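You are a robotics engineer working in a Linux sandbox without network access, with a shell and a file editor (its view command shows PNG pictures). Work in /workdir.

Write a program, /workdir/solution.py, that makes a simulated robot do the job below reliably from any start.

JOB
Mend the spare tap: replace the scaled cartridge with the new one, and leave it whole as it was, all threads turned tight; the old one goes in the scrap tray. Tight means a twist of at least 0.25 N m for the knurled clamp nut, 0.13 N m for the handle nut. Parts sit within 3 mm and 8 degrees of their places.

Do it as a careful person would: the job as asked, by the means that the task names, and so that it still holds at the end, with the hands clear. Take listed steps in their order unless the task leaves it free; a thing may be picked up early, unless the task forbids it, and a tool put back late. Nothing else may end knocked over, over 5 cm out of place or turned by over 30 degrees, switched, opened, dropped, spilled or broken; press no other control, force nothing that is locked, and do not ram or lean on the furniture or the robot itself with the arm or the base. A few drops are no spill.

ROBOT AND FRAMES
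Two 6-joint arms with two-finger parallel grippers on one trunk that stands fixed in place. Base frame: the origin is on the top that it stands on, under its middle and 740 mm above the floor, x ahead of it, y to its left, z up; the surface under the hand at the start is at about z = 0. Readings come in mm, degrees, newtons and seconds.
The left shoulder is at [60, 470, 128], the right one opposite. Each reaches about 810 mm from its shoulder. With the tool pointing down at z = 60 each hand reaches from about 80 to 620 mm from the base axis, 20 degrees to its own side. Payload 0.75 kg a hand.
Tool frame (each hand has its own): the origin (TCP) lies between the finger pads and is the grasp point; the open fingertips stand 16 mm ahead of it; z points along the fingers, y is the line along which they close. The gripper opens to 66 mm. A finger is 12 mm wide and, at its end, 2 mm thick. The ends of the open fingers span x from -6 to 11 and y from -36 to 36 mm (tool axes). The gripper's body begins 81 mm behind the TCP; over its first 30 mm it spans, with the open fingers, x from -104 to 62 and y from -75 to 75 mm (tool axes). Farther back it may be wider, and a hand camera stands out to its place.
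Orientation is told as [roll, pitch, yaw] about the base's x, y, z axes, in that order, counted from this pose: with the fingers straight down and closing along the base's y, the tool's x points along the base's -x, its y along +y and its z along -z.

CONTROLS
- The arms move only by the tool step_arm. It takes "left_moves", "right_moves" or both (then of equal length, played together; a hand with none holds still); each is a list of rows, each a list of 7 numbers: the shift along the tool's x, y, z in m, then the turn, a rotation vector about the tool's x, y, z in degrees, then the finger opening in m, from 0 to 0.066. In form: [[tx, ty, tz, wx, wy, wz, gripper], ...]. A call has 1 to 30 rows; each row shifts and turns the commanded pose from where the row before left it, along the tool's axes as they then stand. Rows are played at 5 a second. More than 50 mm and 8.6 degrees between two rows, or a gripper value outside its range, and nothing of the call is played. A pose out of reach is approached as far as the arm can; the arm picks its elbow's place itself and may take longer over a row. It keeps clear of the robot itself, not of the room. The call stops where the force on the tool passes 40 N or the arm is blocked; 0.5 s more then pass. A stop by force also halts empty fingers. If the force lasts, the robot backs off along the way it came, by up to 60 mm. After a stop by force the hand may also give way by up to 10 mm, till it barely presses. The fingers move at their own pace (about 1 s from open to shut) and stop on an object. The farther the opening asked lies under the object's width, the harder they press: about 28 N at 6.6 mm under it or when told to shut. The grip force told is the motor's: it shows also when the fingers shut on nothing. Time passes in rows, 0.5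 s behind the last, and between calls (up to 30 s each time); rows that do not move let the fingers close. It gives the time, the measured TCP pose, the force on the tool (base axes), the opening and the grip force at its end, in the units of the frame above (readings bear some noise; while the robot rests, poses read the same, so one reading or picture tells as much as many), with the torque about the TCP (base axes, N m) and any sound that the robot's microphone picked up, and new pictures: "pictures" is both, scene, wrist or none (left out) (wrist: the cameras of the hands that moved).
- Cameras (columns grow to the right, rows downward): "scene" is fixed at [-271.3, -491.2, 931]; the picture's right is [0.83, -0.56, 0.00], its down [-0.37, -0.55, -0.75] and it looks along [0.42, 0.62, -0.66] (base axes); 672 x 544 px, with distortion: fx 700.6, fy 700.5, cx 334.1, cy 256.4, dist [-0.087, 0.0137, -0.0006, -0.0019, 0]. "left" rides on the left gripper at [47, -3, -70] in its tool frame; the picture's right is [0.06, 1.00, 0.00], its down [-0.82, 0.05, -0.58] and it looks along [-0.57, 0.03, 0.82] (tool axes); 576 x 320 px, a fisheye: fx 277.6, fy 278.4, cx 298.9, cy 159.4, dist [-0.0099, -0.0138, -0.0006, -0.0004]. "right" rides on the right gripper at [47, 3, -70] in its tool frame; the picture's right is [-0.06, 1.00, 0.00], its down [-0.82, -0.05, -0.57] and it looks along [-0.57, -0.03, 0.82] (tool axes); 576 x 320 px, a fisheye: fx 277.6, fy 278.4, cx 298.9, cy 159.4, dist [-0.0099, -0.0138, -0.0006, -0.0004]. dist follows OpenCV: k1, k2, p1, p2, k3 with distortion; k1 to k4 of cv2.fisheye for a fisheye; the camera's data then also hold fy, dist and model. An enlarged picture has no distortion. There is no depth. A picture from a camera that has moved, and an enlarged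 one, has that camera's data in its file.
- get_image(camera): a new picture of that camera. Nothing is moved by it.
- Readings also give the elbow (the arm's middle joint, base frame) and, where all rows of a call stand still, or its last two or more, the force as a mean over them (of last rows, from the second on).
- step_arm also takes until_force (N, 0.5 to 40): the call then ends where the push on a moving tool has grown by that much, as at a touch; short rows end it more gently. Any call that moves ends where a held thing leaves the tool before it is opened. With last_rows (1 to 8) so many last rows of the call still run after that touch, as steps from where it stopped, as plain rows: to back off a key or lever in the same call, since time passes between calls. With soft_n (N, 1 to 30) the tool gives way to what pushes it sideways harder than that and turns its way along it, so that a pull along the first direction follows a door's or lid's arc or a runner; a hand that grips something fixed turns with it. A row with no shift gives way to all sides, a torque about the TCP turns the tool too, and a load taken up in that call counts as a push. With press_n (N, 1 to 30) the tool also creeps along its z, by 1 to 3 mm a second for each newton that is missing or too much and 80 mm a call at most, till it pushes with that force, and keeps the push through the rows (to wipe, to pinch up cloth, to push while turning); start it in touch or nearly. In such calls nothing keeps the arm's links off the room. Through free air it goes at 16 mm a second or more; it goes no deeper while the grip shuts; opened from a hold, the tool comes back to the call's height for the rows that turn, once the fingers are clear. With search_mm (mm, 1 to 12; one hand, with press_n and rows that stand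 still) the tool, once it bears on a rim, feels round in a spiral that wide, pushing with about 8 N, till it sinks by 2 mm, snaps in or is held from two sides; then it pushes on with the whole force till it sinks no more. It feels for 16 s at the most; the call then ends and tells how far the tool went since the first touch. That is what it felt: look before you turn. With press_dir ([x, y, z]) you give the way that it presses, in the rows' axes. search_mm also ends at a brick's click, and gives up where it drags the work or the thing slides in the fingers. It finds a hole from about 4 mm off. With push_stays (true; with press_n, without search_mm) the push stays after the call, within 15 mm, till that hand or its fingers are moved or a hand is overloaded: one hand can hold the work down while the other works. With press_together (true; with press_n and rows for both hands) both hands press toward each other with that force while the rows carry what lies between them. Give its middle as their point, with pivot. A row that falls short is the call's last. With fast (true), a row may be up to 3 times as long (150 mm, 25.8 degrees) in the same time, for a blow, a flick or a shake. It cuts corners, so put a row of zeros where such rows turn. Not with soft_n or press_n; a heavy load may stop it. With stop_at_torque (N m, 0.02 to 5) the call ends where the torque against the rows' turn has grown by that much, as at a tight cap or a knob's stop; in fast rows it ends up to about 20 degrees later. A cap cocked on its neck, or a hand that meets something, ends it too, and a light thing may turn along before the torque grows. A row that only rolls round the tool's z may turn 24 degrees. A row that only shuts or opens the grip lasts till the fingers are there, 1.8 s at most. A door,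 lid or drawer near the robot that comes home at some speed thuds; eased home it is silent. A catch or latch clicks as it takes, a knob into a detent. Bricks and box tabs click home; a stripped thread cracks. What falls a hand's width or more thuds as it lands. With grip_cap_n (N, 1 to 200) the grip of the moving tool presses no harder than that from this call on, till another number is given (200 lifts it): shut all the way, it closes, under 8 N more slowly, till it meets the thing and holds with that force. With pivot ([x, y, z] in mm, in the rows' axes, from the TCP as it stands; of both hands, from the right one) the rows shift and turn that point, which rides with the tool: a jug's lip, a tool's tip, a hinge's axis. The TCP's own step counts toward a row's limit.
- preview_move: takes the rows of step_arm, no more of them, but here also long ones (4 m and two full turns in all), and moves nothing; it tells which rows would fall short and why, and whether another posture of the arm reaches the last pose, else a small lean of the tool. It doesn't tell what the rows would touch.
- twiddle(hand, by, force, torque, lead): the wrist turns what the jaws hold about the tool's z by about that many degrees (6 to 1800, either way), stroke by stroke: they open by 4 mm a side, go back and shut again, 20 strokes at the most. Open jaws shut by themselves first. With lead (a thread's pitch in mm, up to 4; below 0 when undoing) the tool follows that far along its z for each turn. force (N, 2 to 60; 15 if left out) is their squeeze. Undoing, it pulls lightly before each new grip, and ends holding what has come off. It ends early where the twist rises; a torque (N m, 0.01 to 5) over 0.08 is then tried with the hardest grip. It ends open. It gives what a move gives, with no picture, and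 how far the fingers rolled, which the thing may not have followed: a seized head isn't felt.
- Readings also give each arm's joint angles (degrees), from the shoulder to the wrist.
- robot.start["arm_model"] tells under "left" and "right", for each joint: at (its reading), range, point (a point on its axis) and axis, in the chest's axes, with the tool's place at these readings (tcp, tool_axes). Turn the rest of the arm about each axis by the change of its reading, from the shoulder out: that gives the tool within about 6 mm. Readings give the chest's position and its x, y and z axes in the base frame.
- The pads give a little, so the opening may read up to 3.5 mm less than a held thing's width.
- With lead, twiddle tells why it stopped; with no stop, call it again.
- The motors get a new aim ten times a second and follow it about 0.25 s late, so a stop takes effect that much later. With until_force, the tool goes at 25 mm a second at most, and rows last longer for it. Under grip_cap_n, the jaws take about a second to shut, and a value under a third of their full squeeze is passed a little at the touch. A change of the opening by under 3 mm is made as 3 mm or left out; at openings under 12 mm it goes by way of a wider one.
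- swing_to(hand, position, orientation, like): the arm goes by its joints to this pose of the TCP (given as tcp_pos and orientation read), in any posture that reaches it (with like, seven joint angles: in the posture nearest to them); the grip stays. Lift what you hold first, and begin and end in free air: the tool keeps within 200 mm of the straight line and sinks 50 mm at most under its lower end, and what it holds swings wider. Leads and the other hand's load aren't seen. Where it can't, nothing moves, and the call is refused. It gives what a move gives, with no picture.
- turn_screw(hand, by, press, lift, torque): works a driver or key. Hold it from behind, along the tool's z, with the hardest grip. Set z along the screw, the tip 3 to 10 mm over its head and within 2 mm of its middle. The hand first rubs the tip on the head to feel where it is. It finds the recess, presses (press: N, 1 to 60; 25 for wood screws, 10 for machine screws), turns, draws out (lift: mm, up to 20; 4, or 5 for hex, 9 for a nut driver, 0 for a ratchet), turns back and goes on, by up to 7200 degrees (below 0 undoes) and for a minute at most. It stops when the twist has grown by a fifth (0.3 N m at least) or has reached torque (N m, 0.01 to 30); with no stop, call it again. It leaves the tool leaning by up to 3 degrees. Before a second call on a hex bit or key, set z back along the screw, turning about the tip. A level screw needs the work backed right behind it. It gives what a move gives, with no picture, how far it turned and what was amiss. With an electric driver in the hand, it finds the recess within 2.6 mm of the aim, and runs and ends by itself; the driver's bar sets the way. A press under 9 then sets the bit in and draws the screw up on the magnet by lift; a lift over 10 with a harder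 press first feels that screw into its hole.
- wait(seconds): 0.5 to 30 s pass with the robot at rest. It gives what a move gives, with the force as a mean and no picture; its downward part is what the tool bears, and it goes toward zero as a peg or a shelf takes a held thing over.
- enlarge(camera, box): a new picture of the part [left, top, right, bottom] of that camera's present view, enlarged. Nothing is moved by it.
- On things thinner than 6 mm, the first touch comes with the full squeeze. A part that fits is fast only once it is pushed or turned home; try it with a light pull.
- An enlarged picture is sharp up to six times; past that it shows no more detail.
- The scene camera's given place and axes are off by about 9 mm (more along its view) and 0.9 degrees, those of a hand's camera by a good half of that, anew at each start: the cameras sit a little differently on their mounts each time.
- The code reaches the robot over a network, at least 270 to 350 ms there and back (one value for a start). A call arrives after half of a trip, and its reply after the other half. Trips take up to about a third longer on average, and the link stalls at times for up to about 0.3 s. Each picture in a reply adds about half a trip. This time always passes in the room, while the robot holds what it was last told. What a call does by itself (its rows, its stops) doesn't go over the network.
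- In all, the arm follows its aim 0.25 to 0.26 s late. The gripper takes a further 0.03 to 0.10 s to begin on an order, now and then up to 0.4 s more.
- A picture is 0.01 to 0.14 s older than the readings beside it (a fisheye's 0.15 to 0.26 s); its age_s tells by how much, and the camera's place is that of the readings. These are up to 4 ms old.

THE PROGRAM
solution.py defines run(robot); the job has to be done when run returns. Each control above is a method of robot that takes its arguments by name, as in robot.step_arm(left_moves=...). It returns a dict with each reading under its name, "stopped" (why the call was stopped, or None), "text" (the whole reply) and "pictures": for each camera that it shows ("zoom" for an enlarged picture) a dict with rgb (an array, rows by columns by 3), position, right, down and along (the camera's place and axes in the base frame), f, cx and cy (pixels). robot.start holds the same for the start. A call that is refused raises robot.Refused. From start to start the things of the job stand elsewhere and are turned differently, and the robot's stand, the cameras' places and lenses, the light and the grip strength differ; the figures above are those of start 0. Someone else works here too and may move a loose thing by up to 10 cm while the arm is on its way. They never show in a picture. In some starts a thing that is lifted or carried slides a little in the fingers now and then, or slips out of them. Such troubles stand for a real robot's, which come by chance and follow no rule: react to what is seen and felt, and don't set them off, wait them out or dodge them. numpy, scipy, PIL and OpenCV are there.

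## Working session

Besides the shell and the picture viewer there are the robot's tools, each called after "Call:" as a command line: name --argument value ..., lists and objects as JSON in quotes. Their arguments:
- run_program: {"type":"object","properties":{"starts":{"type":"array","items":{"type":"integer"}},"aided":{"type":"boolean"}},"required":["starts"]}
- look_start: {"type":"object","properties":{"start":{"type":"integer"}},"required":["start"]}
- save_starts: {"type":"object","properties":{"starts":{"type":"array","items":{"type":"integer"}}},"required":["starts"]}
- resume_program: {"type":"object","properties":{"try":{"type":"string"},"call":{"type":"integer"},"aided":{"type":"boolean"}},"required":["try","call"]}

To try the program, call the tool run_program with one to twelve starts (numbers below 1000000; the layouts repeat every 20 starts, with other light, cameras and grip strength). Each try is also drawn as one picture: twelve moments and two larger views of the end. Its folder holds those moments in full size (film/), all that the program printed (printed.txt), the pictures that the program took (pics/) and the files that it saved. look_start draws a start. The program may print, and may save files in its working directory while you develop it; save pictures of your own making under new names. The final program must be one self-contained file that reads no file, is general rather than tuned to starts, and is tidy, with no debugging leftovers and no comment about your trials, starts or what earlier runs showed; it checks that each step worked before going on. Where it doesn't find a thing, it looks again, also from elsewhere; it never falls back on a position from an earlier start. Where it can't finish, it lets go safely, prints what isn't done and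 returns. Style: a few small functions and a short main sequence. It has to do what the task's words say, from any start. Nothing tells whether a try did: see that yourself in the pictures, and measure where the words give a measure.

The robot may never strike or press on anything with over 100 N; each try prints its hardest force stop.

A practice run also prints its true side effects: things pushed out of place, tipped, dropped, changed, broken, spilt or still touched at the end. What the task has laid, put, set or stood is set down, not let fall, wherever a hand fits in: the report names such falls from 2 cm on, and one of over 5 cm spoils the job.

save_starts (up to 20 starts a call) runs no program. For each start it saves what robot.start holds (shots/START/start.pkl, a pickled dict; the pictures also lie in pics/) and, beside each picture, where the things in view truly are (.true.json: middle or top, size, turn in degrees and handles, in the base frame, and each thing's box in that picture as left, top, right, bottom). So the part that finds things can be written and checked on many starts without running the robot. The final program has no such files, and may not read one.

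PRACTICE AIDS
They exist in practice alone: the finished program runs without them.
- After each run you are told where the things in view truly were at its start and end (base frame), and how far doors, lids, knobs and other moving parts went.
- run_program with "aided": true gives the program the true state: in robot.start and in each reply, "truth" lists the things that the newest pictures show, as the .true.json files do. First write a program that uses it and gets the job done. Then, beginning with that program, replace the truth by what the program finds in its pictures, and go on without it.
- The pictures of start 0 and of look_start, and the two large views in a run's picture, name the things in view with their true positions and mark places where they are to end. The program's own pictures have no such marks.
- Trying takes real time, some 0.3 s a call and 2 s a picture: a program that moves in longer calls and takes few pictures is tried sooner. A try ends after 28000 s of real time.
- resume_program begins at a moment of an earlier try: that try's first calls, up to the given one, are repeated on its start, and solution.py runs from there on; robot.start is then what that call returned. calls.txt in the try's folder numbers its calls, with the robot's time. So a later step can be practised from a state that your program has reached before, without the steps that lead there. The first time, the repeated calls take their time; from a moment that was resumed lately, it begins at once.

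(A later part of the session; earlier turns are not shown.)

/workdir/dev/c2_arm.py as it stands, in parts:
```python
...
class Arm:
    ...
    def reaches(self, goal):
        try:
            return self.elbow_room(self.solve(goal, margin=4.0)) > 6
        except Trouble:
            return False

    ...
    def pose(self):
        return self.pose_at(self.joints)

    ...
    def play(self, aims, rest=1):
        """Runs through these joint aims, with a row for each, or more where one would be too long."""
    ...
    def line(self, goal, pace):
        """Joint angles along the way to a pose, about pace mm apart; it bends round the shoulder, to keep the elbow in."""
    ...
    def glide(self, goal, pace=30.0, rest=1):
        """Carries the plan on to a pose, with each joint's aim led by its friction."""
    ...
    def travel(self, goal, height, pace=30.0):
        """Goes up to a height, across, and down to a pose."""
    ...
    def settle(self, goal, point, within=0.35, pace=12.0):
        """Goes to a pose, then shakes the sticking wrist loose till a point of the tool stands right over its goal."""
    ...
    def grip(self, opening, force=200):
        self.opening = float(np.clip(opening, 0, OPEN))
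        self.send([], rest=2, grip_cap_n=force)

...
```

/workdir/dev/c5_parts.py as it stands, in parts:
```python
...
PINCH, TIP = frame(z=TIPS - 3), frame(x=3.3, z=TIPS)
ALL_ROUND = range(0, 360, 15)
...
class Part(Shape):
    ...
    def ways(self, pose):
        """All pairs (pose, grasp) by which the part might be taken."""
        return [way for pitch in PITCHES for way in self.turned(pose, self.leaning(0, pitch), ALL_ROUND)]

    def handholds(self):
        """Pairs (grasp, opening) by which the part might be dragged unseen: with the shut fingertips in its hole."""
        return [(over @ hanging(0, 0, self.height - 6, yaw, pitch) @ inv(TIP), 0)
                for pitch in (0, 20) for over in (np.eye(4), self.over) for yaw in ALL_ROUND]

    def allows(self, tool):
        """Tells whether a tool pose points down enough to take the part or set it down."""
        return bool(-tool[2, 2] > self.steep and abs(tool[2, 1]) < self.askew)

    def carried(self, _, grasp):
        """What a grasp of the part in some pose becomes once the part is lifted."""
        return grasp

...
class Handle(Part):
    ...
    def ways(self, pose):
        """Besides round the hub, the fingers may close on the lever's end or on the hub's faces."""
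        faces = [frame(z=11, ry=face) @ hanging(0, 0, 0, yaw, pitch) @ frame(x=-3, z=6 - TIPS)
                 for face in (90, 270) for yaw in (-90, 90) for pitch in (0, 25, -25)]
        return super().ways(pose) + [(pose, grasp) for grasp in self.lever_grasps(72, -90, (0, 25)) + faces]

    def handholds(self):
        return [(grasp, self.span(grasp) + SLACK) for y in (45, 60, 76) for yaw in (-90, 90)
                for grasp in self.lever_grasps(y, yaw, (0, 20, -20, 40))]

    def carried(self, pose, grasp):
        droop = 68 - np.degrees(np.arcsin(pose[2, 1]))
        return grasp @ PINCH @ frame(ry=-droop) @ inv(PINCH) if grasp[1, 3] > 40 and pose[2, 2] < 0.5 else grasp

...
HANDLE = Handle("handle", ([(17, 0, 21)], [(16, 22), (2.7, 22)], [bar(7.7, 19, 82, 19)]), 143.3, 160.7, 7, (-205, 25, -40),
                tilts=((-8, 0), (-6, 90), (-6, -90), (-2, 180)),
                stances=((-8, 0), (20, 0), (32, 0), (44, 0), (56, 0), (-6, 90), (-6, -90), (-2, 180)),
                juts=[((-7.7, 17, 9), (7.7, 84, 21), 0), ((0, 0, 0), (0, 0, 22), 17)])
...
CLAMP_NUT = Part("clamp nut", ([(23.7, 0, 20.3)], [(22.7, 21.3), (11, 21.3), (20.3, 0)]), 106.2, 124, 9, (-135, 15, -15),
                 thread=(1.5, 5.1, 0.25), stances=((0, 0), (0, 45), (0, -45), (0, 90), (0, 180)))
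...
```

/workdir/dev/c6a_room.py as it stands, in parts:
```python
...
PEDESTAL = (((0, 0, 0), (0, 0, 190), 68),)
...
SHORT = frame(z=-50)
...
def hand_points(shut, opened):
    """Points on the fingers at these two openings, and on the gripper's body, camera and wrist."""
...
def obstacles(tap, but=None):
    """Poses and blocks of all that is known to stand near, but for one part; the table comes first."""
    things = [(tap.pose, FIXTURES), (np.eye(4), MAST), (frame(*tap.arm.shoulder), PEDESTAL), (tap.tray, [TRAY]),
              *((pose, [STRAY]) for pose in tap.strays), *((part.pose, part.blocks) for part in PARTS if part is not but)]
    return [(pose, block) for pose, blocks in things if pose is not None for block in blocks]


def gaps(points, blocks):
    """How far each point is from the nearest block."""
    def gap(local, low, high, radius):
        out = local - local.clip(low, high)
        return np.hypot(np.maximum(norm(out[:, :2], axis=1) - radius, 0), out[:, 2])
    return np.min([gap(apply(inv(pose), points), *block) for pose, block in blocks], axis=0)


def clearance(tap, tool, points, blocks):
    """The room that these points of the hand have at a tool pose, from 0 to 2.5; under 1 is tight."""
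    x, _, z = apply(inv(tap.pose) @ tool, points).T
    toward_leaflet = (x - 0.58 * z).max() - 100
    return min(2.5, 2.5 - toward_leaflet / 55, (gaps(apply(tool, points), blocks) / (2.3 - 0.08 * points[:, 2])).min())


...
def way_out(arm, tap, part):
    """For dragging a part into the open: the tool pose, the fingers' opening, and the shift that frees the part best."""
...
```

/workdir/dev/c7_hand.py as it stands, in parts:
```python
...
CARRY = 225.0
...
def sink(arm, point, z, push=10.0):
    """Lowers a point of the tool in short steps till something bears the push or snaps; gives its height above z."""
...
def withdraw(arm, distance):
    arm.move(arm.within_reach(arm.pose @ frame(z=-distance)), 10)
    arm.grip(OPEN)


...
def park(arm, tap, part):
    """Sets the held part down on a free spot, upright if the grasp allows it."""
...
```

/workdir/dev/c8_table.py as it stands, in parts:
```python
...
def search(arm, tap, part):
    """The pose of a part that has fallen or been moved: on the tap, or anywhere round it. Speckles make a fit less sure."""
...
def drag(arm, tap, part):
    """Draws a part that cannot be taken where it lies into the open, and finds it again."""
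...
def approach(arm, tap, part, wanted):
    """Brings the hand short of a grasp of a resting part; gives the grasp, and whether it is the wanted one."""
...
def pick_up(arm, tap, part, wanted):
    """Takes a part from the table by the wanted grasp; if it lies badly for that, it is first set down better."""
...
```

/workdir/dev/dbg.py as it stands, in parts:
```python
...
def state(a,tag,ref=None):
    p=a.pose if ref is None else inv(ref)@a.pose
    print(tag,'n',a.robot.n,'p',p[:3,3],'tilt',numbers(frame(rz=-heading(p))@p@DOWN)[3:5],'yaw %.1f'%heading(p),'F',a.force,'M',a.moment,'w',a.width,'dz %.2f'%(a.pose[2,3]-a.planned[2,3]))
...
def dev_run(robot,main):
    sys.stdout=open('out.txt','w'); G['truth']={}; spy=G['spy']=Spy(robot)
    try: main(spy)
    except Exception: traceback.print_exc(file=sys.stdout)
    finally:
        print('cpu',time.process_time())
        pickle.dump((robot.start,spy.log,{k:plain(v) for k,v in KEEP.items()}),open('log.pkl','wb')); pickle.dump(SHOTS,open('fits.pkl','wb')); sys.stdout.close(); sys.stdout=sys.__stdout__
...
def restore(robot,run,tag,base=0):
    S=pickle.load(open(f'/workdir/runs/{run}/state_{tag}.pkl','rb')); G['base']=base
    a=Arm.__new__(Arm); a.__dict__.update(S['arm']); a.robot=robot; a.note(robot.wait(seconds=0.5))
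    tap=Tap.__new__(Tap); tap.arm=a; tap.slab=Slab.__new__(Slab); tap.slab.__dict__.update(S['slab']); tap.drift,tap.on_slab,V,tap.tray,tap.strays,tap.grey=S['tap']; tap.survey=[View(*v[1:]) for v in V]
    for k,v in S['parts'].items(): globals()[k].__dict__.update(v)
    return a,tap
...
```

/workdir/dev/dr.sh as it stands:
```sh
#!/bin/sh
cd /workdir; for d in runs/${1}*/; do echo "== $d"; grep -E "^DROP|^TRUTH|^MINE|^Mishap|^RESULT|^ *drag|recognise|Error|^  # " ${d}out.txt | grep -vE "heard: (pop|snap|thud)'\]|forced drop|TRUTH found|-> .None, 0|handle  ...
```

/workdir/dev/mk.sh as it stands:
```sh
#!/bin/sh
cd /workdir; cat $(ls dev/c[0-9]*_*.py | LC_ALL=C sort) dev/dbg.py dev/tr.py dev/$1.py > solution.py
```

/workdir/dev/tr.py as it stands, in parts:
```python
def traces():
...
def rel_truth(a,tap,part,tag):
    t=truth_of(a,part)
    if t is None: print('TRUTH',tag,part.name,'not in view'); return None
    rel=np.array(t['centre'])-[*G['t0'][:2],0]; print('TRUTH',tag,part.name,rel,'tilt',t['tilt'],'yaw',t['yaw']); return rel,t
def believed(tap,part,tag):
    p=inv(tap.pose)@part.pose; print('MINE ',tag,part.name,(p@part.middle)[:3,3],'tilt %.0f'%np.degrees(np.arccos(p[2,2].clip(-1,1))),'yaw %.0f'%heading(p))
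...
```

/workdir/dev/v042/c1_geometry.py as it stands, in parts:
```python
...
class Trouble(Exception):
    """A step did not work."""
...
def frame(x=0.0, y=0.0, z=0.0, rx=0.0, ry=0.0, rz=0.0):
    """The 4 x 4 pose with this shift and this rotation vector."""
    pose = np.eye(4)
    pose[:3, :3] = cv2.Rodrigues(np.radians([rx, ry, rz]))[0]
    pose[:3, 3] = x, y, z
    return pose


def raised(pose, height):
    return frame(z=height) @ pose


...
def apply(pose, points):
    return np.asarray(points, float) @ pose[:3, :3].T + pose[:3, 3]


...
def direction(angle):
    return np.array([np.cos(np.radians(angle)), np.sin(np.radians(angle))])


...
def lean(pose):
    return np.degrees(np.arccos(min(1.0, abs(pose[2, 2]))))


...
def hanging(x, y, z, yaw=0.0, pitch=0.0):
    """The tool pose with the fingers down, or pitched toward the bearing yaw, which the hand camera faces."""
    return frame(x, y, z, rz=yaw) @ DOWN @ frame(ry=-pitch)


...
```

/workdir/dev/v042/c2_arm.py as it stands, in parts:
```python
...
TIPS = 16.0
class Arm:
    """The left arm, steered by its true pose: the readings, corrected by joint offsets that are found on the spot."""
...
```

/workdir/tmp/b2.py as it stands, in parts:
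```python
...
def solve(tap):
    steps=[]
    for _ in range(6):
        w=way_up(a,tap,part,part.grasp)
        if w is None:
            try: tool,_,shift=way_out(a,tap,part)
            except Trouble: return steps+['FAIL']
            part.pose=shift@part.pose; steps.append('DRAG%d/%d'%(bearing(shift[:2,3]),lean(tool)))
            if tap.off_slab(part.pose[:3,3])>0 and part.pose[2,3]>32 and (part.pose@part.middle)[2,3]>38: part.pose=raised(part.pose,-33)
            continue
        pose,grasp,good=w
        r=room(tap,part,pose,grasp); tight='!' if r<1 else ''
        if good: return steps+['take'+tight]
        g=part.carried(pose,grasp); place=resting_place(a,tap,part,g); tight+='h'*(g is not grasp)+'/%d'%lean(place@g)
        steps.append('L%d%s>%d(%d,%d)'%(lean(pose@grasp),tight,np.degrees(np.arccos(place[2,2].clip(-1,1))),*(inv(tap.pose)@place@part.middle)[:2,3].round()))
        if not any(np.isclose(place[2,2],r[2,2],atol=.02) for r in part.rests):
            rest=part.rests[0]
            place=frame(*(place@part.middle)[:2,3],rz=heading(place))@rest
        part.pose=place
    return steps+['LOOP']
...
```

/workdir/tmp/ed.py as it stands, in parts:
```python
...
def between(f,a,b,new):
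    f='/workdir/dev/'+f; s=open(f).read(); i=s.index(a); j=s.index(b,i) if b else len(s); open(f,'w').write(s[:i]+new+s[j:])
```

```bash
cd /workdir && cat dev/e14.py; grep -n "^STATE" runs/042_start47/out.txt | head -5; cat > tmp/ed5.py <<'EOF'
exec(open('/workdir/tmp/ed.py').read())
between('c5_parts.py','    def handholds(self):\n        """Pairs','    def allows(self, tool):','')
between('c5_parts.py','    @staticmethod\n    def lever_grasps','    def carried(self, pose, grasp):','''    def ways(self, pose):
        """Besides round the hub, the fingers may close on the lever's end or on the hub's faces."""
        levers = [frame(y=72, z=14.7, ry=face) @ hanging(0, 0, 0, -90, pitch) @ frame(x=-3, z=3 - TIPS - 0.08 * pitch)
                  for face in (0, 90, 180, 270) for pitch in (0, 25)]
        faces = [frame(z=11, ry=face) @ hanging(0, 0, 0, yaw, pitch) @ frame(x=-3, z=6 - TIPS)
                 for face in (90, 270) for yaw in (-90, 90) for pitch in (0, 25, -25)]
        return super().ways(pose) + [(pose, grasp) for grasp in levers + faces]

''')
between('c6a_room.py','def way_out(',None,'''def way_out(arm, tap, part):
    """For drawing a part into the open: the tool pose with the shut fingertips on its middle, and the shift that frees it best."""
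    points, middle, others = apply(part.pose, part.points), (part.pose @ part.middle)[:3, 3], obstacles(tap, part)
    higher = [(pose, block) for pose, block in others if pose[2, 3] + block[1][2] > points[:, 2].min() + 8]
    shifts = [frame(*45 * direction(angle)) for angle in ALL_ROUND]
    shifts.sort(key=lambda shift: -sum(gaps(points + share * shift[:3, 3], higher).min() for share in (0.2, 0.5, 1)))
    off = norm(points[:, :2] - middle[:2], axis=1)
    top = points[off < off.min() + 5, 2].max()
    for shift, pitch, yaw in itertools.product(shifts[:5], (0, 25, 45), ALL_ROUND):
        tool = hanging(*middle[:2], top, yaw, pitch) @ inv(TIP)
        if all(clearance(tap, pose, hand_points(0, 0), others) >= 1 and arm.reaches(pose) for pose in (tool, tool @ SHORT, shift @ tool)):
            return tool, shift
    raise Trouble(f"the {part.name} lies where the hand cannot take it")
''')
between('c8_table.py','def drag(','def approach(','''def drag(arm, tap, part):
    """Draws a part that the fingers cannot get round into the open, with their shut tips on its top."""
    tool, shift = way_out(arm, tap, part)
    arm.travel(tool @ SHORT, CARRY)
    arm.grip(0)
    arm.settle(raised(tool, 8), TIP, within=1.0)
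    sink(arm, TIP, (tool @ TIP)[2, 3] - 3)
    arm.glide(shift @ arm.planned, 5)
    withdraw(arm, 50)
    part.pose = shift @ part.pose
    part.pose = search(arm, tap, part)


''')
EOF
python3 tmp/ed5.py; sed -i 's/tool,_,shift=way_out/tool,shift=way_out/' tmp/b2.py; (timeout 550 python3 tmp/b2.py HANDLE 80 1 > tmp/o1.txt 2>&1 &  timeout 550 sh -c "python3 tmp/b2.py HANDLE 35 2; python3 tmp/b2.py CLAMP_NUT 60 3" > tmp/o2.txt 2>&1; wait); grep -hE "FAIL|LOOP|DRAG|Error" tmp/o1.txt tmp/o2.txt | grep -v "^\[" | cut -c1-220; wc -l tmp/o1.txt tmp/o2.txt
```

```text
def main(robot):
    traces(); a,tap=restore(robot,'037_start42','drop0'); G['t0']=np.array([320,203,0]); part=HANDLE
    part.pose=tap.pose@frame(-134,85,rz=124)@part.rests[3]
    def cap(n,opening):
        a.opening=opening; a.note(robot.step_arm(left_moves=[[0,0,0,0,0,0,opening/1000]]*8,grip_cap_n=n)); print('cap',n,'w',a.width,'g',a.reply['left_grip_force'])
    for n in (6,3,1.5):
        ways=[(part.pose,frame(y=74,z=14.7,ry=180)@hanging(0,0,0,yaw,0)@frame(x=-3,z=3-TIPS)) for yaw in (-90,)]
        pose,grasp=next(usable(a,tap,part,ways,0.3))
        hover(a,part,pose,grasp); believed(tap,part,'hover'); rel_truth(a,tap,part,'hover')
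        a.grip(30); a.move(part.pose@grasp@SHORT); a.settle(part.pose@grasp,PINCH); part.held,part.width=inv(grasp),15.5
        cap(n,0); start=a.pose; state(a,'shut',tap.pose)
        for h in (20,45,70,100):
            a.move(a.within_reach(raised(start,h)),5); rel_truth(a,tap,part,'lift %d'%h); print('   w',a.width,'g',a.reply['left_grip_force'])
        KEEP.setdefault('V',[]).append(a.look()); side(a,'S',a.pose[:3,3]-[0,0,20])
        r=rel_truth(a,tap,part,'top')
        if r[1]['tilt']<140: break
        a.move(raised(start,1),5); cap(200,30); withdraw(a,50)
    print('DONE')
def run(robot): dev_run(robot,main)
16:STATE cal call 58
43:STATE remove handle nut call 123
48:STATE fetch handle call 134
53:STATE droph0 call 139
119:STATE trouble1 call 358
7 rest 1      (30,-91,y-70) DRAG-135/0 L6/6>90(-150,-20) L6h/59>32(-150,-20) take 3s
13 rest 0      (-109,50,y33) DRAG180/0 take 2s
12 rest 0      (-112,-15,y138) DRAG-105/0 L7/7>7(-205,25) take 5s
18 rest 1      (-150,174,y31) DRAG-120/25 L18/18>90(-150,-20) L6h/59>32(-150,-20) take 4s
13 rest 1      (-158,-159,y-3) FAIL 1s
15 rest 2 slab (-65,45,y16) DRAG180/0 DRAG180/0 L6/6>90(-150,-20) L6h/59>32(-150,-20) take 3s
15 rest 1      (-95,71,y5) DRAG180/0 L6/6>90(-150,-20) L6h/59>32(-150,-20) take 3s
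5 rest 0      (-117,134,y31) DRAG-150/25 L18/18>7(-205,25) take 2s
16 rest 2      (-105,16,y168) DRAG180/0 L6h/59>32(-150,-20) take 1s
18 rest 1      (-149,-64,y-104) DRAG119/0 L6h/59>32(-150,-20) take 3s
13 rest 1 slab (49,-16,y-109) DRAG-14/0 DRAG0/0 L40/50>0(-135,15) take 1s
10 rest 1 slab (63,-3,y95) DRAG0/0 L0!/45>45(-150,-20) take 1s
3 rest 1 slab (-48,1,y-48) DRAG165/25 DRAG-165/0 L0/45>45(-150,-20) take 1s
8 rest 1 slab (-51,66,y-76) DRAG180/0 DRAG135/0 L0!/45>45(-150,-20) take 1s
   81 tmp/o1.txt
   97 tmp/o2.txt
  178 total
```

```bash
cd /workdir
cat > dev/e16.py <<'EOF'
def main(robot):
    traces(); a,tap=restore(robot,'042_start47','droph0'); G['t0']=np.array([*tap.pose[:2,3],0]); part=HANDLE
    t=[t for t in robot.get_image(camera='scene')['truth'] if 'body' in t['name']][0]; G['t0']=np.array([t['centre'][0],t['centre'][1]-40,0])
    rel_truth(a,tap,part,'start')
    part.pose=search(a,tap,part); believed(tap,part,'found')
    gl=Arm.glide
    def glide(s,goal,pace=30.,rest=1):
        gl(s,goal,pace,rest)
        if pace==5: state(s,'glide',tap.pose)
    Arm.glide=glide
    for k in range(2):
        tool,shift=way_out(a,tap,part); print('DROP drag',shift[:3,3],lean(tool))
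        drag(a,tap,part); believed(tap,part,'dragged'); rel_truth(a,tap,part,'dragged')
    pick_up(a,tap,part,part.grasp); park(a,tap,part); rel_truth(a,tap,part,'parked')
    tool,shift=way_out(a,tap,part); print('DROP drag',shift[:3,3],lean(tool))
    drag(a,tap,part); believed(tap,part,'dragged'); rel_truth(a,tap,part,'dragged')
    print('DONE')
def run(robot): dev_run(robot,main)
EOF
sh dev/mk.sh e16
```

```text
(no output)
```

Call:
resume_program --try "042_start47" --call 139 --aided true

```text
start 47: the program ran to its end; ended at 733 s after 203 calls; force stops 0; side effects: none; picture: runs/045_start47/film.png
truly, at the start (base frame, mm): new cartridge middle [264.0, -24.0, 41.0], turned 81.0 degrees; tap handle middle [320.0, 187.0, 154.0], turned -180.0 degrees; dome cover middle [320.0, 152.0, 117.0], turned 180.0 degrees; handle nut middle [320.0, 153.0, 174.0], turned -180.0 degrees; scrap top [428.0, -22.0, 4.0], turned -104.0 degrees; spare tap body middle [320.0, 193.0, 58.0], turned 180.0 degrees; carbon cartridge middle [255.0, -332.0, 50.0], turned -90.0 degrees; sediment cartridge middle [355.0, -332.0, 50.0], turned -90.0 degrees; water filter base middle [320.0, -568.0, 34.0], turned -90.0 degrees; housing seal middle [455.0, -477.0, 19.0], turned -90.0 degrees; housing seal middle [455.0, -567.0, 19.0], turned -90.0 degrees; seal rest middle [455.0, -567.0, 8.0], turned -90.0 degrees; leaflet middle [595.0, 281.0, 133.0], turned -86.0 degrees; inlet elbow middle [275.0, -244.0, 18.0], turned -90.0 degrees; flow knob middle [375.0, -253.0, 13.0], turned -90.0 degrees; housing seal middle [455.0, -658.0, 19.0], turned -90.0 degrees
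truly, at the end (base frame, mm): new cartridge middle [264.0, -24.0, 41.0], turned 81.0 degrees; stop ring middle [320.0, 153.0, 132.0], turned -180.0 degrees; tap handle middle [96.0, 210.0, 9.0], turned 142.0 degrees; dome cover middle [320.0, 153.0, 117.0], turned -180.0 degrees; handle nut middle [331.0, 442.0, 9.0], turned -89.0 degrees; scaled cartridge middle [320.0, 155.0, 132.0], turned -180.0 degrees; scrap top [428.0, -22.0, 4.0], turned -104.0 degrees; spare tap body middle [320.0, 193.0, 58.0], turned -180.0 degrees; carbon cartridge middle [255.0, -332.0, 50.0], turned -90.0 degrees; sediment cartridge middle [355.0, -332.0, 50.0], turned -90.0 degrees; water filter base middle [320.0, -568.0, 34.0], turned -90.0 degrees; housing seal middle [455.0, -477.0, 19.0], turned -90.0 degrees; housing seal middle [455.0, -567.0, 19.0], turned -90.0 degrees; seal rest middle [455.0, -567.0, 8.0], turned -90.0 degrees; inlet elbow middle [275.0, -244.0, 18.0], turned -90.0 degrees; flow knob middle [375.0, -253.0, 13.0], turned -90.0 degrees
```

```bash
cd /workdir; sh dev/dr.sh 045 | head -40; grep -E "^glide|sink" runs/045*/out.txt | cut -c1-170
```

```text
== runs/045_start47/
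TRUTH start handle [-117  -32  14.] tilt 90 yaw -26.0
~0.56@19 
MINE found handle [-119.43 -28.46 12.93] tilt 90 yaw -115
DROP drag [-45  0  0.] 0.0
~0.61@39 
drag handle -> None n 39
MINE dragged handle [-161.36 -30.94 13.74] tilt 90 yaw -114
TRUTH dragged handle [-160  -34  14.] tilt 90 yaw -25.0
DROP drag [-43.47 11.65 0  ] 0.0
~0.54@66 
drag handle -> None n 66
MINE dragged handle [-200.25 -23.34 14.94] tilt 90 yaw -113
TRUTH dragged handle [-200  -25  14.] tilt 90 yaw -24.0
~0.58@137 
TRUTH parked handle [-204  23  9.] tilt 8 yaw 141.0
DROP drag [-22.5 38.97 0  ] 0.0
~0.64@202 
drag handle -> None n 202
MINE dragged handle [-224.94 58.15 7.68] tilt 7 yaw -39
TRUTH dragged handle [-224  57  9.] tilt 8 yaw 142.0
 sink -> 4.54 n 29 t 383
glide n 30 p [-158.28  -28.5    38.79] tilt [-0.64  0.8 ] yaw 91.0 F [ 4.  -5.8  5.6] M [0.18 0.06 0.05] w 0.0 dz 2.71
 sink -> 3.86 n 56 t 435
glide n 57 p [-197.19  -24.17   38.99] tilt [-1.2  -0.07] yaw 1.0 F [ 3.  -7.2  4.5] M [0.19 0.04 0.02] w 0.0 dz 7.89
glide n 106 p [-168.87  -38.12  120.  ] tilt [ -1.8  -11.65] yaw 156.9 F [ 0.3 -1.  -4.5] M [-0.19 -0.05  0.01] w 9.0 dz -7.37
  sink -> -4.56 n 125 t 562
 sink -> -3.45 n 172 t 665
 sink -> 4.99 n 191 t 697
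glide n 192 p [-222.6    55.06   32.7 ] tilt [-1.54 -0.11] yaw 0.6 F [ 2.3 -6.6  4.1] M [0.16 0.1  0.07] w 0.0 dz 6.00
```

```bash
cd /workdir && sh dev/mk.sh e10 && python3 -c "import ast;ast.parse(open('solution.py').read())"
```

```text
(no output)
```

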